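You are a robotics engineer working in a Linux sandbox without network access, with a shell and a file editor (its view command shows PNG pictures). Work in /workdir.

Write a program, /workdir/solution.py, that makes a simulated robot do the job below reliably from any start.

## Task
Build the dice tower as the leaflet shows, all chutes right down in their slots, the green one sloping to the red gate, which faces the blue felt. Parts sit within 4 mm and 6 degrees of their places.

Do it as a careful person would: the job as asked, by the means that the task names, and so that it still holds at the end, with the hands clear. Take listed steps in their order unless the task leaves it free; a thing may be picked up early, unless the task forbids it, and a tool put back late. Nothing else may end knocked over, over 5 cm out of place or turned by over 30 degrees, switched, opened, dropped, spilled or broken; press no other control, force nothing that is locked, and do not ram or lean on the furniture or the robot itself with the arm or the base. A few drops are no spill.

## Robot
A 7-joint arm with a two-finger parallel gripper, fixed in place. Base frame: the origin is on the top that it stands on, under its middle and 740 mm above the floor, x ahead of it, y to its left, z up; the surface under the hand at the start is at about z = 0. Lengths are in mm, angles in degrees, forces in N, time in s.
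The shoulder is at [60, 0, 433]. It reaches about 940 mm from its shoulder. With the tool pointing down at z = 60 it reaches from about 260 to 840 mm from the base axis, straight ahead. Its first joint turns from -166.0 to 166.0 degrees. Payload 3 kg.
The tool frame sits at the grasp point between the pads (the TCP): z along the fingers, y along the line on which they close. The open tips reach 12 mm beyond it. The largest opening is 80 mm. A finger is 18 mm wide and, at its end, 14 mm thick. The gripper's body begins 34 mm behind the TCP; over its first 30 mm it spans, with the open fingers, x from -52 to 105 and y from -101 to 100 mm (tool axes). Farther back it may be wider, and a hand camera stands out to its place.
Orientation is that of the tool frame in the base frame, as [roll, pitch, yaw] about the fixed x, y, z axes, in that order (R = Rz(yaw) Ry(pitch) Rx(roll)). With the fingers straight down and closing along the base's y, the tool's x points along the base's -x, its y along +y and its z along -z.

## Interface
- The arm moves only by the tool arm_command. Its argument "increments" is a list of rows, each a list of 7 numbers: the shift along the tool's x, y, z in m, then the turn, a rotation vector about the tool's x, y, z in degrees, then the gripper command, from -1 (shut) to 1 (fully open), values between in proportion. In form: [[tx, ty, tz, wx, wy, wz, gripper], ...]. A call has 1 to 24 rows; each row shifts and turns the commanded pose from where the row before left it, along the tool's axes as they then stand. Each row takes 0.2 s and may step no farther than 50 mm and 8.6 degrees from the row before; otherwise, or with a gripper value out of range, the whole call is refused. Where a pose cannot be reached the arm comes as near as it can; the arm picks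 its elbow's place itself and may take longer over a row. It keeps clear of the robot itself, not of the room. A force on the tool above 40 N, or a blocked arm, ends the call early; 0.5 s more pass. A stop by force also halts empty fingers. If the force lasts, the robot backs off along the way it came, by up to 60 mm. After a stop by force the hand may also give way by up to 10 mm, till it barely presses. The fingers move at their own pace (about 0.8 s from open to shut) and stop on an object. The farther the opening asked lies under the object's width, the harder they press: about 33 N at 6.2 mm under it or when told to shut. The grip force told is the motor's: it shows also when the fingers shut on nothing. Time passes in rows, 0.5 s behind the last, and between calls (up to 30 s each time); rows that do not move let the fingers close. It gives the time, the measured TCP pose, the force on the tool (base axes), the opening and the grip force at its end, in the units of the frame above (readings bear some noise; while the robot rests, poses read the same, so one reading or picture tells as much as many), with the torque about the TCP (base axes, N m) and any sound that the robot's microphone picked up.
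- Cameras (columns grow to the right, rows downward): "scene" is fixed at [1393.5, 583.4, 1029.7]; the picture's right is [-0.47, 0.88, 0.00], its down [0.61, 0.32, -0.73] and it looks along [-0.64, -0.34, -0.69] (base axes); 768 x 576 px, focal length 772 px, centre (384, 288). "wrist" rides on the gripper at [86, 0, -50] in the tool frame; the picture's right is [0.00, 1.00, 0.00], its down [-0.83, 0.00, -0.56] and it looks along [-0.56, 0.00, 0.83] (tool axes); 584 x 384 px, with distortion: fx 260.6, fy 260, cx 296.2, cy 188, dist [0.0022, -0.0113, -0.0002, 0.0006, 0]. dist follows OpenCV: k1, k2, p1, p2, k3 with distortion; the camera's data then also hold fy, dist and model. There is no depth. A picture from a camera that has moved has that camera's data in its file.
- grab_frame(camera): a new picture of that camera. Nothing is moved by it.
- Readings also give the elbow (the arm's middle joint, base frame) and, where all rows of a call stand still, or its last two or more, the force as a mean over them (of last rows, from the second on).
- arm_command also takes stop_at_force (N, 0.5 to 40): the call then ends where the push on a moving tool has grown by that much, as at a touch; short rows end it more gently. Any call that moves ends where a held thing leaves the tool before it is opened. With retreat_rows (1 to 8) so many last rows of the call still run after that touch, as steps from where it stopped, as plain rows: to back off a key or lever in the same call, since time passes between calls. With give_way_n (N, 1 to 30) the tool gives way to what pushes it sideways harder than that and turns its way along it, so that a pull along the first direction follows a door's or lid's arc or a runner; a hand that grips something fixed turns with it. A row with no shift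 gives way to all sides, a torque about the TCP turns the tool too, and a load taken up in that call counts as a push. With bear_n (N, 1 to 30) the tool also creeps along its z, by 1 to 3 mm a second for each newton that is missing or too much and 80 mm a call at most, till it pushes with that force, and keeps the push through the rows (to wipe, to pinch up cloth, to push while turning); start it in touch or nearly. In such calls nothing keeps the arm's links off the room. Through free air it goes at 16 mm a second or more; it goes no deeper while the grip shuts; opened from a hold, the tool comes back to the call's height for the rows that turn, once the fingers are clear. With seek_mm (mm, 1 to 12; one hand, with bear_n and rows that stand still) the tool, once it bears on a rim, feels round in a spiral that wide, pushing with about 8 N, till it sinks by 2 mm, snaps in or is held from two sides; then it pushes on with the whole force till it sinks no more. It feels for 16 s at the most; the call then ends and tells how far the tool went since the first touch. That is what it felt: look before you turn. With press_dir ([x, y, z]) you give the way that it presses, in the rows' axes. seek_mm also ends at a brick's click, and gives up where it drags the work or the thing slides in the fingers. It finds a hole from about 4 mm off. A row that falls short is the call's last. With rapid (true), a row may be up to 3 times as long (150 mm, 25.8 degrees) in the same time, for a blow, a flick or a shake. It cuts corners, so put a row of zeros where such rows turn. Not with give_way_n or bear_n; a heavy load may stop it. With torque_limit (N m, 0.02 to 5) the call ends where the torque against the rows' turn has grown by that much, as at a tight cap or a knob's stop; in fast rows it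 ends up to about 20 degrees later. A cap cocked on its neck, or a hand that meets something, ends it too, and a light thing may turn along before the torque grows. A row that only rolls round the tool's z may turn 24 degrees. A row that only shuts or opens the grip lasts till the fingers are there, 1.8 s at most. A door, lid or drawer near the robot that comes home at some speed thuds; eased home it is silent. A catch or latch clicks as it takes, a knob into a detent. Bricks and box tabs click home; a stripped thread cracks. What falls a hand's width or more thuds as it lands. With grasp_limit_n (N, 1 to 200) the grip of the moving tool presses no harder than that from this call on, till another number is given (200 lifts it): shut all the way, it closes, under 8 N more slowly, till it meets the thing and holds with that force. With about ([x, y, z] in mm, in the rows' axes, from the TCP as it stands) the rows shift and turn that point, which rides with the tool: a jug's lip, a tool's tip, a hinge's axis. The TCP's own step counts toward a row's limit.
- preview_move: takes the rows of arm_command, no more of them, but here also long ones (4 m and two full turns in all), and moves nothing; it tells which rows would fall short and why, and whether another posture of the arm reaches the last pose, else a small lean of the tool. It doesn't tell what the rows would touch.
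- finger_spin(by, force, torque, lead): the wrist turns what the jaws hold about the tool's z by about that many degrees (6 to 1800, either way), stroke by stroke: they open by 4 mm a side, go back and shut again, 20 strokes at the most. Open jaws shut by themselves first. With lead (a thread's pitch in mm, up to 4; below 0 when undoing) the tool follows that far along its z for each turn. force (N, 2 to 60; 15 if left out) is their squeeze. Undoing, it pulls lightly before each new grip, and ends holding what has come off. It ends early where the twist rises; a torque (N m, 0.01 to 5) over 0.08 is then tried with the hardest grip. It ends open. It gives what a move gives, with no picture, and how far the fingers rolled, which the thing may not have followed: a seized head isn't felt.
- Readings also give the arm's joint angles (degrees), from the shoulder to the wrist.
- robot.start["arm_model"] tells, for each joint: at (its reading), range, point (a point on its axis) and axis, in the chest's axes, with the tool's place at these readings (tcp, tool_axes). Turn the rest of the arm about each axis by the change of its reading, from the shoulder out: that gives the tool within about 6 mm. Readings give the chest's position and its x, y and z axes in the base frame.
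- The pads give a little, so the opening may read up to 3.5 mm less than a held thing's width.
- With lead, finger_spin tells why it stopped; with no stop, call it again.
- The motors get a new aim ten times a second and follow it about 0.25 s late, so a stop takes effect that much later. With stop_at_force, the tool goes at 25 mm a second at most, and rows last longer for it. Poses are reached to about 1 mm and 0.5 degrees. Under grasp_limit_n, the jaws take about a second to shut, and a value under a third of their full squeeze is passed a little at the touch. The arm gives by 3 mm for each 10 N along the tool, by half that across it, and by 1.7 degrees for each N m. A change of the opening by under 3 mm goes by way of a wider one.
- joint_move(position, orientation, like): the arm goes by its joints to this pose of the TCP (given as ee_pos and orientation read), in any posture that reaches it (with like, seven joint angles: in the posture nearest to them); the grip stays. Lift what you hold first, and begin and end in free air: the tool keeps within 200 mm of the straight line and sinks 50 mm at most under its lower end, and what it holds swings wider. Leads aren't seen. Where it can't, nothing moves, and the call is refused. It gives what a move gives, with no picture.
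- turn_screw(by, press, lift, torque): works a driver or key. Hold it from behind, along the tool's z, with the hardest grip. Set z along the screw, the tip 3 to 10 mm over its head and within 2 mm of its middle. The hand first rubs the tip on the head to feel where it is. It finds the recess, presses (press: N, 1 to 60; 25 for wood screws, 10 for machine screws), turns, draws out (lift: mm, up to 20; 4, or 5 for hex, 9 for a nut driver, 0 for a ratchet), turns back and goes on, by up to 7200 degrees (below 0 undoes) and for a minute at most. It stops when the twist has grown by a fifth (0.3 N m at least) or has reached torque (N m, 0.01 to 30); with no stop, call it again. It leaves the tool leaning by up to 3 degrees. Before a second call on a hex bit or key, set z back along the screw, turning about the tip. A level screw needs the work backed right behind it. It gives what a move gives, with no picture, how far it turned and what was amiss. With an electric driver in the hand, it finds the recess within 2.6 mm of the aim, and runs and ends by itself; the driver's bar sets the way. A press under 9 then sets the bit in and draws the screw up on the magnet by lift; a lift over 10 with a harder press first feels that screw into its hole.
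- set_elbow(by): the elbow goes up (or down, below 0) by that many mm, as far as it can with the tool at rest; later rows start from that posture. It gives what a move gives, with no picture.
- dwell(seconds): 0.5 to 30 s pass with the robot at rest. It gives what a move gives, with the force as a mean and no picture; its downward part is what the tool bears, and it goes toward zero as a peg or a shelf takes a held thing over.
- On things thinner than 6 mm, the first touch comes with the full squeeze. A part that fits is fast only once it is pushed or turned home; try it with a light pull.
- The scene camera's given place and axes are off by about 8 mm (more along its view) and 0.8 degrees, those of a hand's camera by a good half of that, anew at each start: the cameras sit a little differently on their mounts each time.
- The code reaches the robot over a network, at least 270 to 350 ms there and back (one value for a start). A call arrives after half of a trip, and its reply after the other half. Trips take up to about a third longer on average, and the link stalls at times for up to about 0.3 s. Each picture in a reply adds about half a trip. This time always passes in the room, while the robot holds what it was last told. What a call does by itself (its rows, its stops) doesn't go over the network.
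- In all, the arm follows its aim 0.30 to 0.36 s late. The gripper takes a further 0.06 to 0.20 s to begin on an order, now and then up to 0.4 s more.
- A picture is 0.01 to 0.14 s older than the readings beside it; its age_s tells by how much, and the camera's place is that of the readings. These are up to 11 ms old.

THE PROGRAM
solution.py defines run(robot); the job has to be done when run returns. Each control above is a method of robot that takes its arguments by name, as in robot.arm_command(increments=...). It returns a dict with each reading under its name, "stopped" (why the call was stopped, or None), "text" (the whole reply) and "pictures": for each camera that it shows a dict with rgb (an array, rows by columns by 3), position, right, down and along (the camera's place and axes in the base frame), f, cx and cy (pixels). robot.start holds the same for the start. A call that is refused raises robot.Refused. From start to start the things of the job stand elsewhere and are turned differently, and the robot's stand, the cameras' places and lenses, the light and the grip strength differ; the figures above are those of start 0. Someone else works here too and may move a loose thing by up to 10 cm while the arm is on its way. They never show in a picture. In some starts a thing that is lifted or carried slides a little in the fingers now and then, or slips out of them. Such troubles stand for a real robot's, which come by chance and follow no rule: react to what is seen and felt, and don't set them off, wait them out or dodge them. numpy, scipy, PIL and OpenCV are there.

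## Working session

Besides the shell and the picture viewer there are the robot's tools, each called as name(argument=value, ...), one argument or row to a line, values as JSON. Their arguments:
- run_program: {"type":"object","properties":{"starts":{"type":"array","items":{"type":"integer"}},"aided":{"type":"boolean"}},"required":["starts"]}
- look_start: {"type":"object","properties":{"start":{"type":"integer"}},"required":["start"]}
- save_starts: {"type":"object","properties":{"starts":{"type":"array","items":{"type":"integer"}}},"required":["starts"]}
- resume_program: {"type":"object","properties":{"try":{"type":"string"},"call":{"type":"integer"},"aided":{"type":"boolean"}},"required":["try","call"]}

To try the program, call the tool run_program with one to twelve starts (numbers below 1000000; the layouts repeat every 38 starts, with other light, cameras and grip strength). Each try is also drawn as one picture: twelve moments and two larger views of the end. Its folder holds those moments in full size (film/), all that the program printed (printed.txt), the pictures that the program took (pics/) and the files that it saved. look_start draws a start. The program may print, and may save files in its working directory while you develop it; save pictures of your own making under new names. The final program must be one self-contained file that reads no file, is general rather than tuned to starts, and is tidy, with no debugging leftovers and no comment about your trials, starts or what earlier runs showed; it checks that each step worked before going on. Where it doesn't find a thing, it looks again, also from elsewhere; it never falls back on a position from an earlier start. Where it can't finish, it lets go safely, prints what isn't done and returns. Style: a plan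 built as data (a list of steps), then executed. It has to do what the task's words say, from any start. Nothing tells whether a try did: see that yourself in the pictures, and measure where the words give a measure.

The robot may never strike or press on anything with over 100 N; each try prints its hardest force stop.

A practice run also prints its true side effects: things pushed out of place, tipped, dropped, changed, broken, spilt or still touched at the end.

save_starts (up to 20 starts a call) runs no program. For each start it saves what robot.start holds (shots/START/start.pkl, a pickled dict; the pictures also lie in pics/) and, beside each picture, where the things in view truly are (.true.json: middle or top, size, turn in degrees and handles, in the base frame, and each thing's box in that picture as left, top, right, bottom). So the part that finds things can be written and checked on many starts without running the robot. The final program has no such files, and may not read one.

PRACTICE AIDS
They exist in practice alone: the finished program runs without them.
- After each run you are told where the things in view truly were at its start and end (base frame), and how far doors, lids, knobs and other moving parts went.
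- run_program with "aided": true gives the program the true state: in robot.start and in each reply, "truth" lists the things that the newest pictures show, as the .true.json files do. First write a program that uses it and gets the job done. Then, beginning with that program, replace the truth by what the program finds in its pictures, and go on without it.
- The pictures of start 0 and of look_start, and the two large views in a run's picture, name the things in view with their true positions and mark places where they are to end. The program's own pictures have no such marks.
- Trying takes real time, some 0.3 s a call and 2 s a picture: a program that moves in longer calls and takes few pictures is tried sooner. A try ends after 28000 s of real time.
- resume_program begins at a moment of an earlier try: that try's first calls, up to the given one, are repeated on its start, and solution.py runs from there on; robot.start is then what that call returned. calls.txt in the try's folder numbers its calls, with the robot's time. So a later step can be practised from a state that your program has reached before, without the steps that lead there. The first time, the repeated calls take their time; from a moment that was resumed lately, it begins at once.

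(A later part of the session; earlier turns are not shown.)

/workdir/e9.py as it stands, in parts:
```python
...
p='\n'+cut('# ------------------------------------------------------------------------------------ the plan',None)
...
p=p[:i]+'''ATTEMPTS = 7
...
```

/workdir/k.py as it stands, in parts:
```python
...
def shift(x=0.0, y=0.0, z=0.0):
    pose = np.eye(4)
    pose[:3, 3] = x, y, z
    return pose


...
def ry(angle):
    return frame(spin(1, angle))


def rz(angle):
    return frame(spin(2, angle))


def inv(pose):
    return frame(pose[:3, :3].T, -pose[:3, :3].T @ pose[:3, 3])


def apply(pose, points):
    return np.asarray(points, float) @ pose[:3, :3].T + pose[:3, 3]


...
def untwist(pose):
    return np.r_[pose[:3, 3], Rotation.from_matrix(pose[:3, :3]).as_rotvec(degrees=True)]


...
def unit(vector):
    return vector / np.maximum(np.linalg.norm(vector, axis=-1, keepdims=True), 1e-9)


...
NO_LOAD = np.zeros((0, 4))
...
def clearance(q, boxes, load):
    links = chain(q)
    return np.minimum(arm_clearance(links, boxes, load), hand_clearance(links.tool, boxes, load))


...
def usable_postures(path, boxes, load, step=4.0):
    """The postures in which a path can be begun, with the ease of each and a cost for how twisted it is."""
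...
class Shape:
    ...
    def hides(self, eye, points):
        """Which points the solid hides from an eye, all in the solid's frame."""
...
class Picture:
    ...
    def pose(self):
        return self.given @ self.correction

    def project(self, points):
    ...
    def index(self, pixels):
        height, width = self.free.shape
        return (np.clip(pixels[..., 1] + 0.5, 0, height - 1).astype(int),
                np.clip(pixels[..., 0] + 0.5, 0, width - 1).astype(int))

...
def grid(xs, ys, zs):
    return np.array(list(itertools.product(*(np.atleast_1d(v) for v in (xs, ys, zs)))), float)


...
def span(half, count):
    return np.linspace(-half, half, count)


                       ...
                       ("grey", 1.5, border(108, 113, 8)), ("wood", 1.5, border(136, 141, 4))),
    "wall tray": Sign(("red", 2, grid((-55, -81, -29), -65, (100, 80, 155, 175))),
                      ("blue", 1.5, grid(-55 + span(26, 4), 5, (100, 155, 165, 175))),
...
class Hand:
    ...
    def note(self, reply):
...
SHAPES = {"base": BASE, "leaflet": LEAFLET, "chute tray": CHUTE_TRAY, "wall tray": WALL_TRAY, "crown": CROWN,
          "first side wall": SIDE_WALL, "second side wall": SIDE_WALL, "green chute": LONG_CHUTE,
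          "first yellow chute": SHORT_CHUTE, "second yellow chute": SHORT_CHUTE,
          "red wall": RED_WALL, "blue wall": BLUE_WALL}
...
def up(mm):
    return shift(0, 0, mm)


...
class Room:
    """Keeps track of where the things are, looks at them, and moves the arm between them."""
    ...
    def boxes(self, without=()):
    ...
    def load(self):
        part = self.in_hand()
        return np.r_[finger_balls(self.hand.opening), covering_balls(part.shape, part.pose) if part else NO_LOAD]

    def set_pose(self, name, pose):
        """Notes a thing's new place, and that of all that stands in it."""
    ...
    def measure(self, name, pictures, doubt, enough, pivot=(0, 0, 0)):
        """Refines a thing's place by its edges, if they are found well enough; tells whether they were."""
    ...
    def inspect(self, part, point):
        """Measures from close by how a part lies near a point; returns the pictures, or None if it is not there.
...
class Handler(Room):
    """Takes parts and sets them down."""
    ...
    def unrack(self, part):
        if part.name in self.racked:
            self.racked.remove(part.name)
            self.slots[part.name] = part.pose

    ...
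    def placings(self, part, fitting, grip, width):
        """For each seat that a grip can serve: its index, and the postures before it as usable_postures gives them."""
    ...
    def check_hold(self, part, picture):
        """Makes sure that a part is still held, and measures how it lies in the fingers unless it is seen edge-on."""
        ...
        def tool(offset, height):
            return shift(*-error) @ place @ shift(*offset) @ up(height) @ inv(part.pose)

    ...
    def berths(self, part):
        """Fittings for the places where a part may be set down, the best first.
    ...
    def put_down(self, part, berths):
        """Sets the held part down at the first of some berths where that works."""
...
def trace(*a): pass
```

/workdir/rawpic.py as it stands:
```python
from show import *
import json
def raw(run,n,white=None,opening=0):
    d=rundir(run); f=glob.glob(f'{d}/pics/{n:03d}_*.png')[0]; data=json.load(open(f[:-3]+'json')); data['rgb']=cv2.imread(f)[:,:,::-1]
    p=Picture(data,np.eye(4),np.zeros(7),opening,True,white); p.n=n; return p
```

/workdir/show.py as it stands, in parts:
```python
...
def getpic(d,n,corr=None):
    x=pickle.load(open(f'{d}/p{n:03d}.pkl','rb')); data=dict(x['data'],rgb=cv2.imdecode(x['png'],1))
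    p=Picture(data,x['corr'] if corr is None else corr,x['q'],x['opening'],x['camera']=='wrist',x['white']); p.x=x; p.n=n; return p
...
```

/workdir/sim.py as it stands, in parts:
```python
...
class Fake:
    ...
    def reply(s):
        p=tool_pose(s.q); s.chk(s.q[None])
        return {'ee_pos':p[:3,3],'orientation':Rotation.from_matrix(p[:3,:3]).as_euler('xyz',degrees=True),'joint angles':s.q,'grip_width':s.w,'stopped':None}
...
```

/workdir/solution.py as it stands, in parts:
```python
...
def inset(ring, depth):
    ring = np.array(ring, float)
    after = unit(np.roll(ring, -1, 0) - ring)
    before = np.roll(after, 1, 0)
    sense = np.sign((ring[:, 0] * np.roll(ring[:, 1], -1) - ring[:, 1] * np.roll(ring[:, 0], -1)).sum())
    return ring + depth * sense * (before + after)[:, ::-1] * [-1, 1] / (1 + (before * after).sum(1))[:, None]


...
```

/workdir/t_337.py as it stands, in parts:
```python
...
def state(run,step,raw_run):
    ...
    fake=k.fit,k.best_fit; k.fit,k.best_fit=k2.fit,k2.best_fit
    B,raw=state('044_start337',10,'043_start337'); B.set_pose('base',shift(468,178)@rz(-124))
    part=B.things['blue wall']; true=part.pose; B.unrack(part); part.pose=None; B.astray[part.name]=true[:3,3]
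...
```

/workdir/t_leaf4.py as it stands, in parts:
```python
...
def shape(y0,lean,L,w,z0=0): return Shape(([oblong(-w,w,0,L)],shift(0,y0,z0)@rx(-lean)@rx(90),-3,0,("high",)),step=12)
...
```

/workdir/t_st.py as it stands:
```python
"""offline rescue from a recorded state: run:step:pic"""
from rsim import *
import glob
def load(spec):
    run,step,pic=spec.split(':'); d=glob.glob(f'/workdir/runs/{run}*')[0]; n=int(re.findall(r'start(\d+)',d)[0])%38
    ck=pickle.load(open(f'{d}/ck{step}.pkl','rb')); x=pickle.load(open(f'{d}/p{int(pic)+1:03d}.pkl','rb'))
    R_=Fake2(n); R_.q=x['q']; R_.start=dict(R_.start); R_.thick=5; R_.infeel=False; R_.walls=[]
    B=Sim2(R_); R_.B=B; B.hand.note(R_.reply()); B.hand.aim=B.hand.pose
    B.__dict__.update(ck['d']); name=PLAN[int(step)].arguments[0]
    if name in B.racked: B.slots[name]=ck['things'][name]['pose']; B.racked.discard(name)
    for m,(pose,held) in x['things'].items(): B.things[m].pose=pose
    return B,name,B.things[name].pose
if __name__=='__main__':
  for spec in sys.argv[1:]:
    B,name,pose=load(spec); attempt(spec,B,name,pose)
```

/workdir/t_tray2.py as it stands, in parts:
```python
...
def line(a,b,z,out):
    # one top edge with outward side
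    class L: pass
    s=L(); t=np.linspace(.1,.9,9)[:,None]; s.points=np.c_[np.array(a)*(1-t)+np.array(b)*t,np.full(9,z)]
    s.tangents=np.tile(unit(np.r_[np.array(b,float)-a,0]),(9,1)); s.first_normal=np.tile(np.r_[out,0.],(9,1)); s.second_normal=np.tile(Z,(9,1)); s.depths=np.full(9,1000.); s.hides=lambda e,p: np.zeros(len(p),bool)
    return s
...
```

```bash
cd /workdir; cat > held2.py <<'E'
import re,glob,pickle
from show import *
out=[]
for d in sorted(glob.glob('runs/0[1-4]*')):
    try: T=open(d+'/trace.txt').read()
    except: continue
    if 'TRUTH' not in T or int(d[5:8])<16: continue
    for m in re.finditer(r'\] in hand',T):
        ref=re.findall(r'\] pic (\d+)',T[:m.start()])
        if not ref: continue
        blk=re.split(r'==== step|\] in hand|\] feel',T[m.end():])[0]
        L=re.findall(r'\] pic (\d+) wrist\n.*?TRUTH held (.*?) err\(tool\) \[(.*?)\] tilt (\S+) est (\S+)',blk)
        rows=[]
        for n,nm,e,t,te in L:
            x=pickle.load(open(f'{d}/p{int(n):03d}.pkl','rb'))
            name,(pose,_)=[(k,v) for k,v in x['things'].items() if v[1]][0]
            if not 2<x['opening']<8: continue
            rows.append(dict(n=int(n),name=name,prior=pose,err=pose[:3,:3].T@np.array(e.split(),float),tilt=float(t),est=float(te)))
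        if rows: out.append(dict(d=d,ref=int(ref[-1]),rows=rows,name=rows[0]['name']))
pickle.dump(out,open('held2.pkl','wb')); print(len(out))
for h in out:
    if max(np.hypot(*r['err'][[0,2]]) for r in h['rows'])>2.6:
        print(h['d'][5:],h['name'],h['ref'],'tooltilt %.0f'%np.degrees(np.arcsin(h['rows'][0]['prior'][0,2])),' | '.join('%d: %.1f %.1f t %.1f/%.1f'%(r['n'],r['err'][0],r['err'][2],r['tilt'],r['est']) for r in h['rows']))
E
time python3 held2.py; cat show.py
```

```text
785
016_start48 second side wall 22 tooltilt 30 23: -0.6 -10.9 t 0.0/0.4 | 24: -0.2 -10.8 t 0.0/0.3 | 25: -0.6 -11.0 t 0.0/0.3
020_start54 second yellow chute 41 tooltilt 10 42: 0.5 -6.2 t 1.0/0.1 | 43: 1.0 -6.0 t 45.0/45.0 | 44: 0.7 -6.5 t 45.0/45.0
020_start54 blue wall 55 tooltilt -0 56: 0.6 0.3 t 0.0/0.1 | 57: 0.5 -3.1 t 0.0/0.1 | 58: 0.7 -2.8 t 0.0/0.1
020_start56 first side wall 13 tooltilt 20 14: -0.2 -16.2 t 0.0/0.2 | 15: -0.8 -16.0 t 0.0/0.1 | 16: -0.4 -16.6 t 0.0/0.1
020_start62 first side wall 13 tooltilt 0 14: -0.5 -9.2 t 0.0/0.1 | 15: -1.2 -8.9 t 0.0/0.2 | 16: -1.2 -8.6 t 0.0/0.2
020_start62 green chute 27 tooltilt 0 28: 0.6 -7.5 t 0.0/0.1 | 29: 1.1 -7.0 t 45.0/45.2 | 30: 1.5 -7.9 t 45.0/45.1
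020_start62 blue wall 55 tooltilt 0 56: 0.3 0.4 t 0.0/0.0 | 57: -2.9 -2.2 t 3.0/0.1 | 58: -3.0 -2.5 t 3.0/0.1
022_start65 blue wall 57 tooltilt 0 58: -0.6 -14.2 t 0.0/0.0 | 59: -1.2 -18.2 t 0.0/0.3 | 60: 0.1 -18.8 t 1.0/0.3
024_start74 green chute 47 tooltilt -0 48: 0.7 -8.5 t 0.0/0.1
024_start75 blue wall 14 tooltilt 0 15: -0.6 -16.3 t 0.0/0.2
024_start75 first side wall 65 tooltilt 0 66: 1.4 -15.7 t 0.0/0.1
026_start51 second side wall 22 tooltilt -20 23: 0.6 -15.5 t 0.0/0.0 | 24: -0.3 -15.7 t 0.0/0.2 | 25: -0.4 -15.0 t 0.0/0.1
026_start51 green chute 29 tooltilt -0 30: -0.2 -14.4 t 1.0/0.0 | 31: -0.2 -14.6 t 45.0/45.0 | 32: -0.7 -14.0 t 45.0/45.0
026_start85 red wall 48 tooltilt -0 49: 1.6 -19.8 t 0.0/0.1 | 50: 1.5 -25.7 t 1.0/0.1
027_start104 first side wall 15 tooltilt 20 16: 1.6 -18.2 t 1.0/0.5 | 17: -2.1 -23.9 t 3.0/0.2 | 18: -2.1 -24.1 t 3.0/0.2
027_start108 green chute 40 tooltilt -0 41: 0.0 -8.7 t 1.0/0.3 | 42: -0.8 -13.0 t 45.0/45.0 | 43: -0.8 -13.0 t 45.0/45.0
027_start110 second yellow chute 69 tooltilt -0 70: 0.1 -7.6 t 0.0/0.3 | 71: 0.5 -7.7 t 45.0/45.0 | 72: 0.7 -7.4 t 45.0/45.0
029_start200 second yellow chute 43 tooltilt 0 44: 1.4 -6.5 t 1.0/0.1 | 45: -0.3 -6.9 t 45.0/45.0 | 46: -0.6 -6.5 t 45.0/45.0
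029_start202 green chute 29 tooltilt 0 30: 0.8 -8.6 t 1.0/0.1 | 31: 0.6 -14.8 t 45.0/44.9 | 32: 0.7 -18.4 t 45.0/44.9
029_start207 second yellow chute 41 tooltilt 0 42: -2.0 -7.2 t 0.0/0.1 | 43: -2.4 -8.3 t 45.0/45.0 | 44: -2.3 -8.0 t 45.0/45.0
029_start207 red wall 48 tooltilt -10 49: -0.2 -15.7 t 0.0/0.1 | 50: -1.1 -16.2 t 0.0/0.3 | 51: -1.2 -15.6 t 0.0/0.2
029_start212 first yellow chute 38 tooltilt 0 39: 1.1 -6.0 t 1.0/0.2 | 40: 1.3 -6.4 t 45.0/44.8 | 41: 0.9 -6.6 t 45.0/44.8
033_start122 first side wall 13 tooltilt -30 14: -0.5 -30.2 t 1.0/0.2 | 15: -3.1 -30.3 t 3.0/0.2 | 16: -3.5 -29.0 t 3.0/0.2
033_start123 second side wall 20 tooltilt 40 21: -0.4 -6.8 t 0.0/0.2 | 22: 0.1 -7.0 t 0.0/0.2 | 23: -0.0 -6.5 t 0.0/0.3
033_start125 green chute 29 tooltilt 0 30: 0.5 -10.3 t 1.0/0.1 | 31: 1.2 -10.7 t 45.0/45.2 | 32: 0.7 -11.1 t 45.0/45.2
033_start125 second yellow chute 43 tooltilt -0 44: 0.0 -5.9 t 0.0/0.2
033_start127 second yellow chute 72 tooltilt 0 73: -20.5 -25.0 t 11.0/17.6 | 74: -14.1 -30.3 t 24.0/1.8 | 75: -13.1 -31.1 t 25.0/2.0
034_start135 second side wall 20 tooltilt -0 21: 1.6 -12.5 t 0.0/0.3 | 22: 0.8 -11.8 t 0.0/0.1 | 23: 0.8 -11.9 t 0.0/0.1
034_start139 first yellow chute 57 tooltilt -0 58: -0.4 -7.7 t 1.0/0.2 | 59: 0.1 -8.0 t 45.0/45.0 | 60: -0.3 -8.5 t 45.0/45.0
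041_start330 blue wall 60 tooltilt 0 61: 0.3 -12.6 t 0.0/0.1 | 62: 1.0 -12.5 t 0.0/0.3 | 63: 1.6 -12.4 t 1.0/0.2
041_start332 blue wall 57 tooltilt -0 58: 0.5 -11.6 t 0.0/0.1 | 59: -0.9 -11.1 t 0.0/0.1 | 60: -0.1 -11.5 t 0.0/0.2
041_start334 first yellow chute 36 tooltilt -0 37: -1.0 0.0 t 0.0/0.1 | 38: -2.6 -11.6 t 45.0/45.0 | 39: -3.0 -11.5 t 45.0/45.0
042_start145 first side wall 15 tooltilt -10 16: 0.5 -20.5 t 0.0/0.1 | 17: -0.1 -25.9 t 0.0/0.1 | 18: 0.5 -25.3 t 0.0/0.1
044_start337 green chute 31 tooltilt 0 32: 0.3 -11.8 t 2.0/0.4 | 33: -0.2 -11.7 t 45.0/44.7 | 34: 0.2 -12.0 t 45.0/44.7
"""show.py run f12 p7 ... : overlays of fits / plain pictures"""
import sys,glob,pickle
from k import *
def rundir(r): return glob.glob(f'/workdir/runs/{r}*')[0]
def getpic(d,n,corr=None):
    x=pickle.load(open(f'{d}/p{n:03d}.pkl','rb')); data=dict(x['data'],rgb=cv2.imdecode(x['png'],1))
    p=Picture(data,x['corr'] if corr is None else corr,x['q'],x['opening'],x['camera']=='wrist',x['white']); p.x=x; p.n=n; return p
def getfits(d):
    out={}
    with open(f'{d}/fits.pkl','rb') as f:
        while True:
            try: x=pickle.load(f); out[x['id']]=x
            except EOFError: return out
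def mk(name,pose,held):
    t=Thing(name,SHAPES[name],pose); t.held=held; return t
def draw(p,things=(),others=(),S=1.6,gamma=.75):
    im=cv2.resize((255*(p.rgb[:,:,::-1]/255)**gamma).astype(np.uint8),None,fx=S,fy=S,interpolation=cv2.INTER_CUBIC)
    for t in things:
        e=find_edges(p,t,list(others),np.zeros(3),3)
        if e is None: continue
        miss,w=nearest_steps(e,np.zeros(len(e.pixels)),.8)
        for u,m,ww in zip(e.pixels,miss,w):
            cv2.circle(im,tuple(np.round(((u+.5)*S-.5)*8).astype(int).tolist()),7,(0,255,0) if ww>.25 else (255,0,255),-1,cv2.LINE_AA,3)
    if p.tool is not None: im=im[::-1,::-1].copy()
    else: im=cv2.resize(im,(int(584*S),int(384*S)))
    cv2.putText(im,str(p.n),(5,25),0,.8,(0,255,255),2)
    return im
def tile(ims,name='v/a.jpg',cols=None):
    cols=cols or (1 if len(ims)==1 else 2 if len(ims)<=4 else 3)
    ims=ims+[np.zeros_like(ims[0])]*(-len(ims)%cols)
    cv2.imwrite('/workdir/'+name,np.vstack([np.hstack(ims[i:i+cols]) for i in range(0,len(ims),cols)]))
if __name__=='__main__':
    d=rundir(sys.argv[1]); ims=[]; S=1.4 if len(sys.argv)<=6 else 1.0
    for a in sys.argv[2:]:
        if a[0]=='f':
            F=getfits(d); fs=[F[int(i)] for i in a[1:].split(',')]; f=fs[0]
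            ims.append(draw(getpic(d,f['pics'][-1],f['corr']),[mk(g['name'],g['after'],g['held']) for g in fs],[mk(*o) for o in f['others'] if o[0] not in [g['name'] for g in fs]],S))
        else: ims.append(draw(getpic(d,int(a[1:])),S=S))
    tile(ims)
real	0m8.235s
user	0m1.360s
sys	0m0.533s
```

```bash
cd /workdir; cat > t_sw.py <<'E'
from rawpic import *
H=pickle.load(open('held2.pkl','rb'))
def true_pose(r):
    P=r['prior']; sag=-r['err'][2] if abs(r['err'][2])>2 else 0; P=P@up(-sag)
    if abs(r['err'][0])>2 and r['tilt']>1.5:
        mid=SHAPES[r['name']].middle
        a=min(np.arange(-8,8,.1),key=lambda a:abs(apply(inv(P)@ry(a)@P,mid)[0]-mid[0]-r['err'][0])); return P,np.sign(a)*r['tilt']
    return P,0
def crop(p,name,poses):
    im=(255*(p.rgb[:,:,::-1]/255)**.7).astype(np.uint8)[:,266:326]; S=2.6
    im=cv2.resize(im,None,fx=S,fy=S,interpolation=cv2.INTER_CUBIC)
    sh=SHAPES[name]
    for P,c,x in zip(poses,((0,255,0),(0,0,255)),(0,140)):
        rib=(np.abs(sh.tangents[:,1])>.9); pts=sh.points[rib]; W=p.tool@P; eye=apply(inv(W),p.pose[:3,3])
        f=np.maximum(((eye-pts)*sh.first_normal[rib]).sum(1),((eye-pts)*sh.second_normal[rib]).sum(1))>0
        for u,v in p.project(apply(W,pts[f&~sh.hides(eye,pts)])): cv2.line(im,(x,int((v+.5)*S)),(x+16,int((v+.5)*S)),c,1)
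    return im[::-1,::-1].copy()
if __name__=='__main__':
    ims=[]
    for h in H:
        r=h['rows'][-1]
        if 'wall' in h['name'] and len(h['rows'])==3 and h['d'][5:] in('016_start48','020_start56','020_start62','022_start65','026_start51','027_start104','029_start207','033_start122','042_start145') and np.hypot(*r['err'][[0,2]])>2.6:
            P,a=true_pose(r); im=crop(getpic(h['d'],r['n']),h['name'],[P,ry(a)@P]); cv2.putText(im,h['d'][14:],(5,20),0,.7,(0,255,255),2); ims.append(im)
    for n in (122,): ims.append(crop(raw('043_start343',n),'first side wall',[]))
    cv2.imwrite('v/a.jpg',np.hstack(ims))
E
python3 t_sw.py
```

```text
(no output)
```

View /workdir/v/a.jpg

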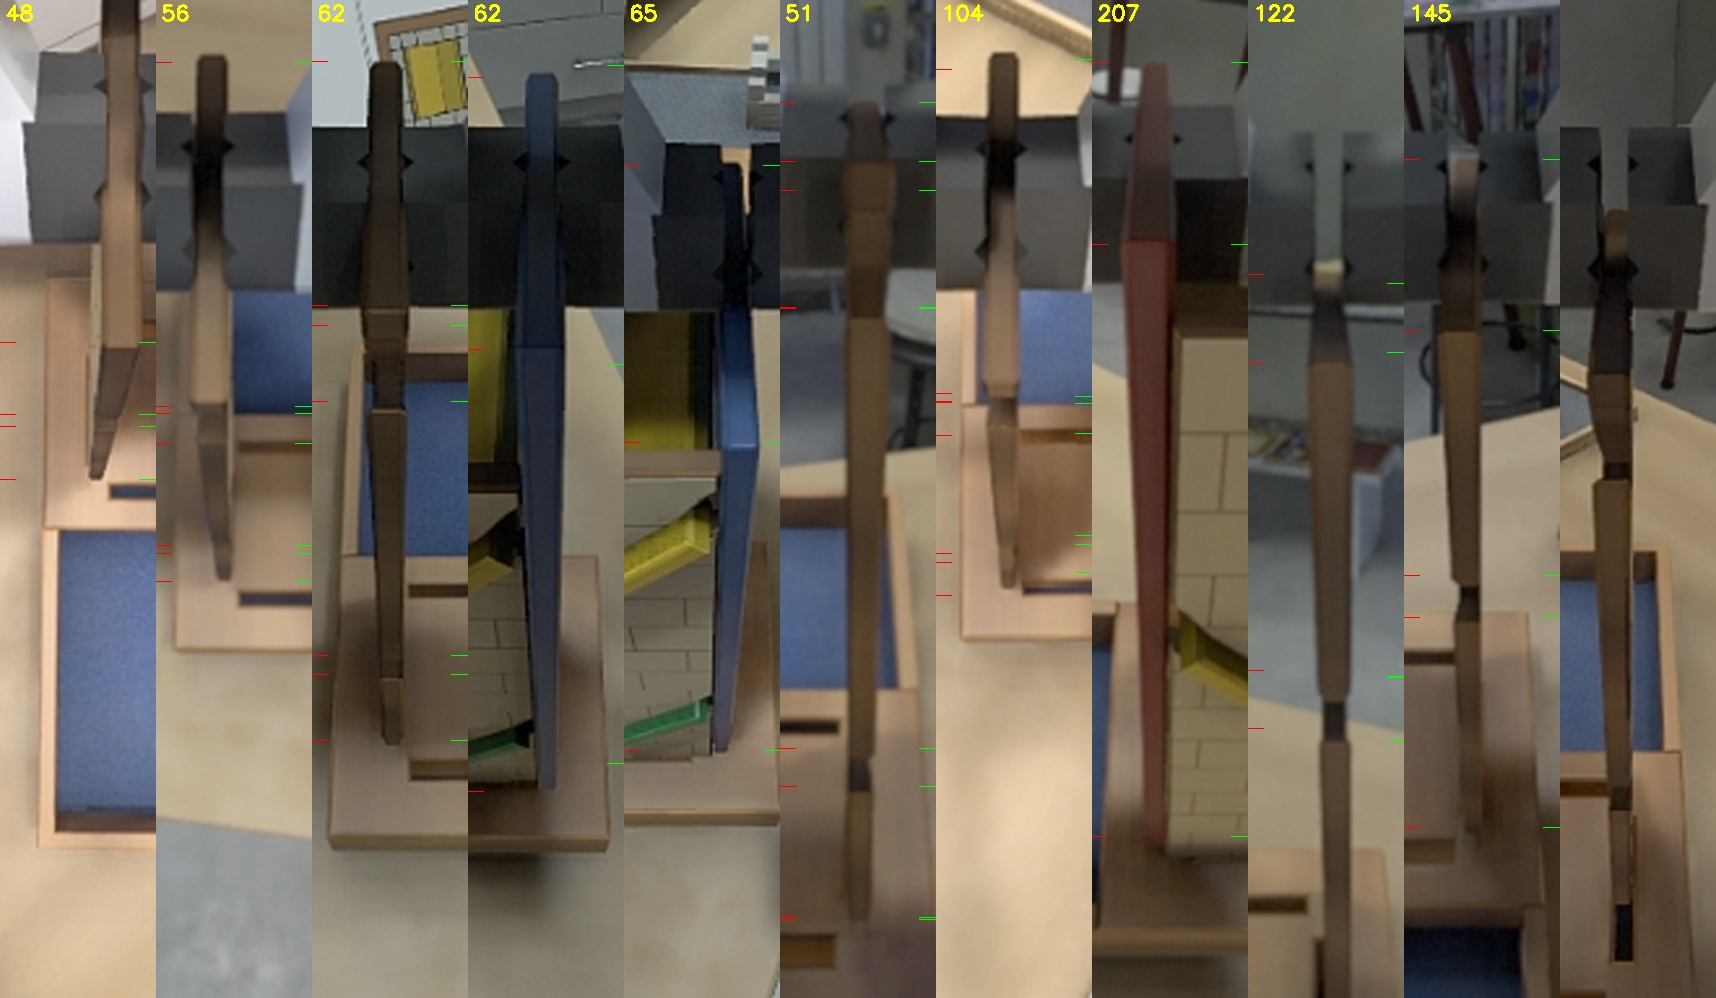

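```bash
cd /workdir; cat src/a_geom.py | sed -n 1,101p; cat > t_sw2.py <<'E'
from t_sw import *
import sys,time
def swing(pictures,shape,pose,C=.05,base=.3,sig=1.0,pen=.12,inside=.0,side=0.):
    corners=np.insert(shape.prisms[0][0][0],1,0,axis=1)
    angles=span(14,113); nudges=grid(span(2,9),0,span(1.5,7)); score=0
    for picture in pictures:
        rgb=cv2.blur(picture.rgb,(3,1))
        c=np.linalg.norm(np.roll(rgb,1,0)-np.roll(rgb,-1,0),axis=2)/(rgb.mean(2)+40)
        s=c**2/(c**2+C**2)*(c>=np.maximum(np.roll(c,1,0),np.roll(c,-1,0)))
        s=s*(1-side*np.minimum(*(np.roll(cv2.dilate(s,np.ones((3,1))),k,1) for k in(-8,8))))
        m=np.max([np.roll(s,k,0)*np.exp(-.5*(k/sig)**2) for k in range(-3,4)],0); m[:3]=m[-3:]=base
        out=[]
        for a in angles:
            P=inv(pose)@ry(a)@pose; P=pose@up(-apply(P,corners)[:,2].min())@P; W=picture.tool@P
            eye=apply(inv(W),picture.pose[:3,3])*[1,0,1]
            seen=corners[~shape.hides(eye,corners)]
            px=picture.project(apply(W,seen+nudges[:,None]))
            out.append((m[picture.index(px)]-base).sum(1)-pen*((nudges/[2,1,1.5])**2).sum(1))
        score=score+np.array(out)
    return angles[score.max(1).argmax()],score.max()
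if __name__=='__main__':
    rng=np.random.default_rng(0); D=[]
    W=[h for h in H if 'wall' in h['name'] and len(h['rows'])==3]
    for i,h in enumerate(W):
        r=h['rows'][-1]; real=np.hypot(*r['err'][[0,2]])>2.6
        if real or i%3==0:
            P,a=true_pose(r); D.append((h,real,P@up(rng.normal(0,.5)),a,[getpic(h['d'],r['n']) for r in h['rows'][1:]]))
    print(len(D))
    for kw in eval(sys.argv[1]):
        two=kw.pop('two',0); res={}; t0=time.time(); R=[]
        for h,real,P,a,pics in D:
            e,q=swing(pics[1-two:],SHAPES[h['name']],P,**kw); res.setdefault(h['name'][-9:],[]).append(e-a)
            if real: R.append('%.1f/%.1f'%(e,a))
        print(kw,two,{k:'%d: %.2f %.2f %.2f'%(len(v),np.mean(np.abs(v)<=.5),np.mean(np.abs(v)<=1),np.mean(np.abs(v)<=2)) for k,v in res.items()},' '.join(R),'%.0fs'%(time.time()-t0),flush=True)
E
python3 t_sw2.py "[{},dict(two=1),dict(side=.6)]"
```

```text
"""Builds the dice tower: side walls, three chutes, end walls, crown.

Lengths are in mm, angles in degrees, forces in N. Poses are 4 x 4 matrices in the base frame.
"""
import contextlib
import copy
import itertools
from collections import namedtuple

import cv2
import numpy as np
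from scipy.optimize import least_squares
from scipy.sparse.csgraph import dijkstra
from scipy.spatial.transform import Rotation

# ------------------------------------------------------------------------------------ poses

X, Y, Z = np.eye(3)


def shift(x=0.0, y=0.0, z=0.0):
    pose = np.eye(4)
    pose[:3, 3] = x, y, z
    return pose


def spin(axis, angle):
    """Rotation matrices about a coordinate axis (0, 1 or 2), for any array of angles."""
    angle = np.radians(angle)
    out = np.zeros(np.shape(angle) + (3, 3))
    i, j = (axis + 1) % 3, (axis + 2) % 3
    out[..., axis, axis] = 1
    out[..., i, i] = out[..., j, j] = np.cos(angle)
    out[..., j, i] = np.sin(angle)
    out[..., i, j] = -np.sin(angle)
    return out


def frame(rotation, position=(0, 0, 0)):
    """The pose of a rotation and a position; either may be many."""
    pose = np.zeros(np.broadcast_shapes(np.shape(rotation)[:-2], np.shape(position)[:-1]) + (4, 4))
    pose[..., :3, :3], pose[..., :3, 3], pose[..., 3, 3] = rotation, position, 1
    return pose


def rx(angle):
    return frame(spin(0, angle))


def ry(angle):
    return frame(spin(1, angle))


def rz(angle):
    return frame(spin(2, angle))


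def inv(pose):
    return frame(pose[:3, :3].T, -pose[:3, :3].T @ pose[:3, 3])


def apply(pose, points):
    return np.asarray(points, float) @ pose[:3, :3].T + pose[:3, 3]


def twist(vector):
    """The pose of a shift (first three numbers) and a rotation vector (last three)."""
    return frame(Rotation.from_rotvec(vector[..., 3:], degrees=True).as_matrix(), vector[..., :3])


def untwist(pose):
    return np.r_[pose[:3, 3], Rotation.from_matrix(pose[:3, :3]).as_rotvec(degrees=True)]


def gap(a, b):
    """Distance and angle between two poses."""
    d = untwist(inv(a) @ b)
    return np.linalg.norm(d[:3]), np.linalg.norm(d[3:])


def between(a, b, share):
    return a @ twist(untwist(inv(a) @ b) * share)


def heading(vector):
    return np.degrees(np.arctan2(vector[1], vector[0]))


def level(pose, height=0.0):
    """The nearest pose that stands upright at a height."""
    return shift(*pose[:2, 3], height) @ rz(heading(pose[:3, 0]))


def wrap(angle):
    return (angle + 180) % 360 - 180


def unit(vector):
    return vector / np.maximum(np.linalg.norm(vector, axis=-1, keepdims=True), 1e-9)


138
{} 0 {'side wall': '73: 0.34 0.48 0.55', 'blue wall': '36: 0.78 0.89 0.89', 'red wall': '29: 0.59 0.66 0.79'} 6.0/0.0 -0.2/0.0 0.0/0.0 -0.8/0.0 2.8/3.0 0.0/0.0 0.2/0.0 14.0/3.0 11.0/0.0 -0.5/-3.0 -3.2/0.0 11.8/0.0 -0.8/0.0 0.0/0.0 8.2/0.0 11s
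{} 1 {'side wall': '73: 0.44 0.55 0.73', 'blue wall': '36: 0.92 0.94 0.97', 'red wall': '29: 0.72 0.83 0.83'} -0.2/0.0 -0.2/0.0 0.0/0.0 -0.8/0.0 2.8/3.0 0.2/0.0 0.0/0.0 2.5/3.0 0.2/0.0 -1.2/-3.0 -3.2/0.0 0.2/0.0 -0.5/0.0 0.0/0.0 0.0/0.0 21s
{'side': 0.6} 0 {'side wall': '73: 0.38 0.48 0.63', 'blue wall': '36: 0.75 0.92 0.97', 'red wall': '29: 0.52 0.66 0.79'} -0.2/0.0 -0.2/0.0 -0.2/0.0 4.0/0.0 2.5/3.0 0.0/0.0 0.2/0.0 -4.0/3.0 0.2/0.0 0.0/-3.0 -3.2/0.0 0.5/0.0 -0.8/0.0 0.0/0.0 13.2/0.0 10s
```

```bash
cd /workdir; cat > t_sw3.py <<'E'
from t_sw import *
W=[h for h in H if 'wall' in h['name'] and len(h['rows'])==3 and np.hypot(*h['rows'][-1]['err'][[0,2]])<2]
st={}; tl={}
for h in W[::2]:
    r=h['rows'][-1]; p=getpic(h['d'],r['n']); sh=SHAPES[h['name']]; corners=np.insert(sh.prisms[0][0][0],1,0,axis=1)
    Wp=p.tool@r['prior']; eye=apply(inv(Wp),p.pose[:3,3])*[1,0,1]
    tl.setdefault(h['name'][-9:],[]).append(int(round(abs(eye[0]),-1)))
    rgb=cv2.blur(p.rgb,(3,1)); c=np.linalg.norm(np.roll(rgb,1,0)-np.roll(rgb,-1,0),axis=2)/(rgb.mean(2)+40); c[:3]=c[-3:]=np.nan
    for i in np.flatnonzero(~sh.hides(eye,corners)):
        d=unit(corners[i]-eye); n=np.array([d[2],0,-d[0]])*-np.sign(eye[0])
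        px=p.project(apply(Wp,corners[i]+np.outer(np.arange(-3,3.1,.5),n)))
        st.setdefault((h['name'][-9:],tuple(corners[i][[0,2]].round().tolist()),int(np.sign(eye[0]))),[]).append(c[p.index(px)])
np.set_printoptions(precision=0,linewidth=200)
for k_,v in sorted(st.items()): print(k_,len(v),100*np.nanmedian(v,0))
print({k_:np.unique(v,return_counts=True) for k_,v in tl.items()})
E
python3 t_sw3.py 2>/dev/null
```

```text
('blue wall', (-33.0, 20.0), -1) 34 [ 2.  2.  2.  3.  4.  8. 14. 21. 24. 20. 14. 11.  7.]
('blue wall', (-33.0, 174.0), -1) 34 [ 2.  2.  2.  2.  3.  4. 12. 13.  3.  1.  2.  1.  2.]
('blue wall', (-33.0, 174.0), 1) 4 [  2.   1.   1.   1.   4.  63. 141.   6.   1.   1.   2.   2.   1.]
('blue wall', (-25.0, 0.0), -1) 1 [nan nan nan nan nan nan nan nan nan nan nan nan nan]
('blue wall', (33.0, 20.0), 1) 4 [ 2.  2.  2.  4.  7.  9. 18. 14. 26. 20.  9.  7.  5.]
('blue wall', (33.0, 174.0), -1) 33 [ 2.  2.  4.  3. 16. 43. 20.  6.  2.  2.  2.  2.  2.]
('blue wall', (33.0, 174.0), 1) 4 [ 4.  2.  2.  3.  1.  5.  9. 16. 25.  5.  1.  2.  2.]
('red wall', (-33.0, 20.0), -1) 44 [ 2.  2.  2.  2.  3.  6. 10. 15. 16. 16.  9.  7.  7.]
('red wall', (-33.0, 174.0), -1) 44 [ 2.  2.  2.  2.  3. 10. 11.  4.  2.  1.  1.  1.  1.]
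('red wall', (-33.0, 174.0), 1) 3 [nan nan nan nan nan nan nan nan nan nan nan nan nan]
('red wall', (-25.0, 0.0), -1) 1 [nan nan nan nan nan nan nan nan nan nan nan nan nan]
('red wall', (33.0, 20.0), 1) 3 [ 2.  2.  1.  1.  3.  6.  7. 24. 29. 11.  9.  9. 13.]
('red wall', (33.0, 174.0), -1) 42 [nan nan nan nan  9. 60. 32.  3.  2.  2.  3.  2.  6.]
('red wall', (33.0, 174.0), 1) 3 [ 2.  3.  2.  3.  2.  5. 17. 10.  3.  2.  2.  1.  1.]
('side wall', (-28.0, 20.0), -1) 47 [ 4.  4.  5.  6.  7.  7. 28. 46. 50. 28. 14.  7.  7.]
('side wall', (-28.0, 72.0), -1) 47 [ 4.  3.  4.  3.  5.  7. 12. 20. 11.  5.  3.  2.  2.]
('side wall', (-28.0, 84.0), -1) 47 [ 3.  2.  2.  3.  2.  3.  4.  6. 10.  9.  8.  5.  5.]
('side wall', (-28.0, 160.0), -1) 47 [ 3.  5.  3.  5.  5.  5. 15. 23.  9.  3.  2.  2.  2.]
('side wall', (-28.0, 171.0), -1) 47 [ 5.  6.  3.  2.  2.  2.  2.  4. 11.  6.  2.  2.  2.]
('side wall', (-28.0, 174.0), -1) 47 [ 2.  2.  2.  1.  3. 12. 14.  5.  2.  1.  2.  3.  7.]
('side wall', (-28.0, 174.0), 1) 45 [ 1.  1.  2.  1. 17. 60. 63.  7.  7.  7.  5.  5.  7.]
('side wall', (-22.0, 76.0), -1) 16 [ 1.  2.  2.  2.  3.  3.  4.  7. 10. 12.  8.  5.  7.]
('side wall', (-22.0, 163.0), -1) 36 [2. 2. 2. 2. 2. 3. 3. 3. 4. 3. 3. 2. 2.]
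('side wall', (-20.0, 0.0), -1) 17 [ 4.  4.  4.  5. 25. 42. 58. 42. 11. 12. 60. 46. 29.]
('side wall', (-8.0, 140.0), -1) 3 [ 3.  5.  3.  2.  2.  9. 35. 17.  7. 19. 30.  4. 16.]
('side wall', (-3.0, 47.0), -1) 16 [ 5.  4.  5.  8.  5.  8. 15. 11.  5.  5.  3.  4.  3.]
('side wall', (-3.0, 145.0), -1) 13 [ 4.  4.  6.  6.  6.  9.  8. 17. 30. 12. 14.  9.  6.]
('side wall', (2.0, 52.0), -1) 3 [ 2.  4.  5.  8.  4.  6.  8.  3. 16.  9.  6.  6.  7.]
('side wall', (3.0, 104.0), 1) 9 [ 2.  3.  4.  2.  3.  4.  4.  8. 30. 21.  4.  7.  4.]
('side wall', (8.0, 99.0), 1) 24 [23. 15.  6.  6.  4.  8. 13. 11.  9.  9. 11.  8.  6.]
('side wall', (20.0, 0.0), 1) 12 [ 2.  2.  2.  2.  6. 22. 37. 48. 10. 19.  9. 22. 30.]
('side wall', (22.0, 122.0), 1) 33 [ 3.  2.  2.  2.  2.  3.  5. 10. 10.  7.  4.  3.  3.]
('side wall', (28.0, 20.0), 1) 52 [ 3.  3.  3.  3.  6. 11. 31. 44. 44. 34. 19.  8.  6.]
('side wall', (28.0, 119.0), 1) 52 [ 6.  6.  5.  6.  6.  8. 17. 18. 13.  4.  2.  2.  2.]
('side wall', (28.0, 130.0), 1) 52 [ 2.  2.  2.  2.  2.  2.  4.  5. 10. 10.  9.  5.  5.]
('side wall', (28.0, 174.0), -1) 34 [ 1.  1.  2.  2.  9. 74. 10. 22. 13.  6.  4.  5.  2.]
('side wall', (28.0, 174.0), 1) 52 [ 2.  2.  2.  3.  4.  9. 11.  4.  2.  2.  1.  1.  1.]
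{'side wall': (array([ 30,  40,  50,  60,  70,  80,  90, 100, 110]), array([ 3,  3, 12,  8,  2, 16, 26, 25,  4])), 'red wall': (array([ 80,  90, 100]), array([18, 25,  4])), 'blue wall': (array([ 50,  80,  90, 100]), array([ 1, 10, 26,  1]))}
```

```bash
cd /workdir; cmp solution.py final_v14.py && echo clean; cat > t_sw2.py <<'E'
from t_sw import *
import sys,time
def swing(pictures,shape,pose,C=.07,base=.3,sig=1.0,pen=.15,inside=.0,side=0.,lat=0.,lb=.35,endw=1.,dbg=False):
    ring=inset(shape.prisms[0][0][0],-.5)
    corners=np.insert(ring,1,0,axis=1)
    corners=corners[(np.abs(corners[:,0])>shape.half[0]-1)|(corners[:,2]<1)]
    angles=span(14,113); nudges=grid(span(1.5,7),0,span(1.5,7)); score=0
    for picture in pictures:
        rgb=cv2.blur(picture.rgb,(3,1))
        c=np.linalg.norm(np.roll(rgb,1,0)-np.roll(rgb,-1,0),axis=2)/(rgb.mean(2)+40)
        s=c**2/(c**2+C**2)*(c>=np.maximum(np.roll(c,1,0),np.roll(c,-1,0)))
        s=s*(1-side*np.minimum(*(np.roll(cv2.dilate(s,np.ones((3,1))),k,1) for k in(-8,8))))
        m=np.max([np.roll(s,k,0)*np.exp(-.5*(k/sig)**2) for k in range(-3,4)],0); m[:3]=m[-3:]=base+.2
        out=[]
        for a in angles:
            P=inv(pose)@ry(a)@pose; P=pose@up(-apply(P,corners)[:,2].min())@P; W=picture.tool@P
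            eye=apply(inv(W),picture.pose[:3,3])*[1,0,1]
            seen=corners[~shape.hides(eye,corners)]
            px=picture.project(apply(W,seen+nudges[:,None]))
            mid=px[len(px)//2]
            w=(1+(endw-1)*(seen[:,2]<25))/(np.abs(mid[:,1,None]-mid[:,1])<2.5).sum(1)
            val=(m[picture.index(px)]-base)@w-pen*((nudges/[1.5,1,1.5])**2).sum(1)
            if inside:
                near=mid[seen[:,0]*eye[0]>0]; near=near[np.argsort(near[:,1])]
                rows=np.arange(max(3,int(near[0,1])),int(near[-1,1])); rows=rows[np.abs(rows[:,None]-near[:,1]).min(1)>3.5]
                val=val-inside*np.maximum(s[picture.index(np.c_[np.interp(rows,near[:,1],near[:,0]),rows])]-.4,0).sum()
            out.append(val)
        score=score+np.array(out)
    if dbg: return score.max(1)
    return angles[score.max(1).argmax()],score.max()
def data(every=3):
    rng=np.random.default_rng(0); D=[]
    W=[h for h in H if 'wall' in h['name'] and len(h['rows'])==3]
    for i,h in enumerate(W):
        r=h['rows'][-1]; real=np.hypot(*r['err'][[0,2]])>2.6
        if real or i%every==0:
            P,a=true_pose(r); D.append((h,real,P@up(rng.normal(0,.5)),a,[getpic(h['d'],r['n']) for r in h['rows'][1:]]))
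    return D
if __name__=='__main__':
    D=data(); print(len(D))
    for kw in eval(sys.argv[1]):
        two=kw.pop('two',0); res={}; t0=time.time(); R=[]
        for h,real,P,a,pics in D:
            e,q=swing(pics[1-two:],SHAPES[h['name']],P,**kw); res.setdefault(h['name'][-9:],[]).append(e-a)
            if real: R.append('%.1f/%.1f'%(e,a))
        print(kw,two,{k:'%d: %.2f %.2f %.2f'%(len(v),np.mean(np.abs(v)<=.5),np.mean(np.abs(v)<=1),np.mean(np.abs(v)<=2)) for k,v in res.items()},' '.join(R),'%.0fs'%(time.time()-t0),flush=True)
E
(timeout 500 python3 t_sw2.py "[dict(two=1),dict(two=1,inside=.7),dict(two=1,inside=.7,side=.6),dict(two=1,C=.14,inside=.7)]" > o1.txt & timeout 500 python3 t_sw2.py "[dict(two=1,endw=2),dict(two=1,inside=1.5,C=.1,endw=2),dict(two=1,inside=.7,side=.9,endw=2),dict(inside=.7,side=.6)]" >o2.txt; wait); cat o1.txt o2.txt
```

```text
clean
138
{} 1 {'side wall': '73: 0.77 0.92 0.96', 'blue wall': '36: 1.00 1.00 1.00', 'red wall': '29: 0.93 0.93 0.97'} -0.5/0.0 -0.2/0.0 0.2/0.0 -0.2/0.0 2.8/3.0 0.2/0.0 -0.5/0.0 2.2/3.0 0.0/0.0 -6.2/-3.0 0.0/0.0 -0.2/0.0 0.0/0.0 0.0/0.0 0.8/0.0 19s
{'inside': 0.7} 1 {'side wall': '73: 0.68 0.79 0.84', 'blue wall': '36: 1.00 1.00 1.00', 'red wall': '29: 0.93 0.93 0.97'} -0.5/0.0 -0.2/0.0 -0.2/0.0 -0.2/0.0 2.8/3.0 0.2/0.0 -0.5/0.0 2.2/3.0 0.0/0.0 -6.2/-3.0 0.0/0.0 -0.2/0.0 0.0/0.0 0.0/0.0 0.5/0.0 22s
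{'inside': 0.7, 'side': 0.6} 1 {'side wall': '73: 0.71 0.81 0.86', 'blue wall': '36: 1.00 1.00 1.00', 'red wall': '29: 0.97 1.00 1.00'} -0.5/0.0 -0.2/0.0 -0.5/0.0 -0.2/0.0 2.8/3.0 0.2/0.0 -0.5/0.0 2.2/3.0 0.0/0.0 -7.0/-3.0 0.0/0.0 -0.2/0.0 0.0/0.0 0.2/0.0 -0.2/0.0 24s
{'C': 0.14, 'inside': 0.7} 1 {'side wall': '73: 0.75 0.86 0.89', 'blue wall': '36: 0.97 0.97 0.97', 'red wall': '29: 0.93 0.93 0.97'} -0.5/0.0 -0.2/0.0 -0.2/0.0 -0.2/0.0 2.8/3.0 0.2/0.0 -0.5/0.0 2.2/3.0 0.0/0.0 -6.2/-3.0 0.0/0.0 -0.2/0.0 -10.2/0.0 0.0/0.0 0.5/0.0 22s
138
{'endw': 2} 1 {'side wall': '73: 0.75 0.90 0.95', 'blue wall': '36: 1.00 1.00 1.00', 'red wall': '29: 0.83 0.83 0.86'} -0.5/0.0 -0.2/0.0 -0.2/0.0 -0.2/0.0 2.8/3.0 0.2/0.0 -0.5/0.0 2.2/3.0 0.0/0.0 12.0/-3.0 0.0/0.0 -0.2/0.0 0.0/0.0 0.0/0.0 0.8/0.0 19s
{'inside': 1.5, 'C': 0.1, 'endw': 2} 1 {'side wall': '73: 0.73 0.81 0.84', 'blue wall': '36: 1.00 1.00 1.00', 'red wall': '29: 0.93 0.93 0.97'} -0.5/0.0 -0.2/0.0 -0.2/0.0 -7.8/0.0 2.8/3.0 0.2/0.0 -13.0/0.0 2.2/3.0 0.0/0.0 -7.0/-3.0 0.0/0.0 -0.2/0.0 0.0/0.0 0.0/0.0 0.5/0.0 22s
{'inside': 0.7, 'side': 0.9, 'endw': 2} 1 {'side wall': '73: 0.70 0.81 0.85', 'blue wall': '36: 1.00 1.00 1.00', 'red wall': '29: 0.97 1.00 1.00'} -0.5/0.0 -0.2/0.0 -0.5/0.0 -6.8/0.0 2.5/3.0 0.2/0.0 -0.5/0.0 2.2/3.0 0.0/0.0 12.0/-3.0 0.0/0.0 -0.2/0.0 0.0/0.0 0.2/0.0 -0.2/0.0 24s
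{'inside': 0.7, 'side': 0.6} 0 {'side wall': '73: 0.66 0.78 0.84', 'blue wall': '36: 0.94 0.97 0.97', 'red wall': '29: 0.86 0.93 0.97'} -0.5/0.0 -0.2/0.0 -0.2/0.0 -0.2/0.0 2.5/3.0 -0.2/0.0 -14.0/0.0 -0.5/3.0 0.0/0.0 -6.2/-3.0 0.0/0.0 -0.5/0.0 -0.5/0.0 0.2/0.0 -0.2/0.0 12s
```

```bash
cd /workdir; cat > t_337b.py <<'E'
from t_337 import *
import importlib.util,traceback
np.set_printoptions(precision=2,suppress=True)
sp=importlib.util.spec_from_file_location('k2','k.py'); k2=importlib.util.module_from_spec(sp); sp.loader.exec_module(k2)
fake=k.fit,k.best_fit; k.fit,k.best_fit=k2.fit,k2.best_fit
B,raw=state('044_start337',10,'043_start337'); B.set_pose('base',shift(468,178)@rz(-124))
part=B.things['blue wall']; true=part.pose; print('tray',untwist(B.things['wall tray'].pose),'slot',untwist(true))
B.unrack(part); part.pose=None; B.astray[part.name]=true[:3,3]
pics=[raw(n) for n in (345,348,351)]; B.views_of=lambda *a: pics
Room.inspect(B,part,true[:3,3]); print(untwist(part.pose),np.degrees(np.arccos(part.pose[2,2])))
Room.measure(B,'wall tray',pics,(2.5,2.5,0,0,0,.8),.6); print('tray',untwist(B.things['wall tray'].pose))
Room.measure(B,part.name,pics+[raw(357,75)],[.5]*6,.4)
part.pose=inv(raw(364,66).tool)@part.pose; part.held=True; print('grip',untwist(inv(part.pose)),inv(part.pose)[:3,2])
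B.hand.opening=66; B.measure=lambda *a: Room.measure(B,*a); Handler.check_hold(B,part,raw(367,66)); print('grip',untwist(inv(part.pose)))
del B.measure; k.fit,k.best_fit=fake
T=raw(367,66).tool; qs,ease,_=usable_postures([T],B.boxes(),NO_LOAD); print(qs[::4],ease[::4])
R=B.hand.robot; R.q=qs[ease.argmax()]; R.thick=R.w=66; B.hand.note(R.reply()); B.hand.aim=B.hand.pose
for berth in B.berths(part):
    o=[(i,e.max(initial=0).round(2)) for i,_,e,_ in B.placings(part,berth,inv(part.pose),66)]
    print(len(berth.seats),berth.mouth,o[:12])
print(clearance(B.hand.q[None],B.boxes(),B.load()))
try: B.put_down(part,B.berths(part)); print('ok',notes)
except Trouble as e: print(e)
E
timeout 500 python3 t_337b.py; timeout 300 python3 t_sw2.py "[dict(two=1,side=.6),dict(two=1,side=.6,base=.15),dict(two=1,side=.6,base=.4,sig=1.3),dict(two=1,side=.4,C=.1,sig=1.3)]"
```

```text
tray [799.67 387.53  -0.     0.    -0.    35.08] slot [751.79 360.01   8.4    0.    -0.    35.08]
[ 752.7   367.38    7.98    0.64   -2.44 -144.91] 1.8999999894100774
tray [796.5  392.24   0.    -0.    -0.    34.97]
grip [  -0.39   -2.6   139.42 -100.97  100.79   41.86] [-0.    0.71 -0.71]
grip [   0.52   -1.88  139.48 -100.97  100.62   42.02]
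[[  70.16   95.57  -83.46   53.83   43.54   69.91   83.  ]
 [  60.67   74.59  -45.49   55.96   -3.4    62.86   99.  ]
 [  35.35   66.3     5.21   52.98  -54.81   73.68  115.  ]
 [-115.88  -78.58  125.86   55.9     7.14   63.02   95.  ]] [0.13 1.   0.17 1.  ]
4 17.6 [(0, np.float64(0.0)), (1, np.float64(1.0)), (2, np.float64(0.0)), (3, np.float64(1.0))]
2 20.3 []
40 0.0 [(35, np.float64(0.76))]
40 0.0 []
[24.46]
ok [('put down', False, 17.6, array([751.79, 360.01,   8.4 ]), array([-0., -0.,  1.]))]
138
{'side': 0.6} 1 {'side wall': '73: 0.73 0.86 0.90', 'blue wall': '36: 1.00 1.00 1.00', 'red wall': '29: 0.86 0.86 0.86'} -0.5/0.0 -0.2/0.0 -0.5/0.0 -0.2/0.0 2.8/3.0 0.5/0.0 -0.5/0.0 2.2/3.0 0.0/0.0 12.0/-3.0 0.0/0.0 -0.2/0.0 0.0/0.0 0.2/0.0 0.5/0.0 19s
{'side': 0.6, 'base': 0.15} 1 {'side wall': '73: 0.74 0.85 0.92', 'blue wall': '36: 1.00 1.00 1.00', 'red wall': '29: 0.90 0.90 0.90'} -0.5/0.0 -0.2/0.0 -0.5/0.0 -0.2/0.0 2.8/3.0 0.5/0.0 -0.5/0.0 2.2/3.0 0.0/0.0 12.0/-3.0 0.0/0.0 -0.2/0.0 0.0/0.0 0.2/0.0 0.5/0.0 19s
{'side': 0.6, 'base': 0.4, 'sig': 1.3} 1 {'side wall': '73: 0.75 0.89 0.93', 'blue wall': '36: 1.00 1.00 1.00', 'red wall': '29: 0.90 0.90 0.90'} -0.5/0.0 -0.2/0.0 -0.2/0.0 -0.2/0.0 2.8/3.0 0.5/0.0 -0.5/0.0 2.2/3.0 0.0/0.0 12.0/-3.0 0.0/0.0 -0.2/0.0 0.0/0.0 0.2/0.0 0.8/0.0 18s
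{'side': 0.4, 'C': 0.1, 'sig': 1.3} 1 {'side wall': '73: 0.82 0.95 0.97', 'blue wall': '36: 1.00 1.00 1.00', 'red wall': '29: 0.93 0.93 0.93'} -0.5/0.0 -0.2/0.0 -0.2/0.0 -0.2/0.0 2.8/3.0 0.5/0.0 -0.5/0.0 2.2/3.0 0.0/0.0 7.2/-3.0 0.0/0.0 -0.2/0.0 0.0/0.0 0.0/0.0 0.8/0.0 18s
```

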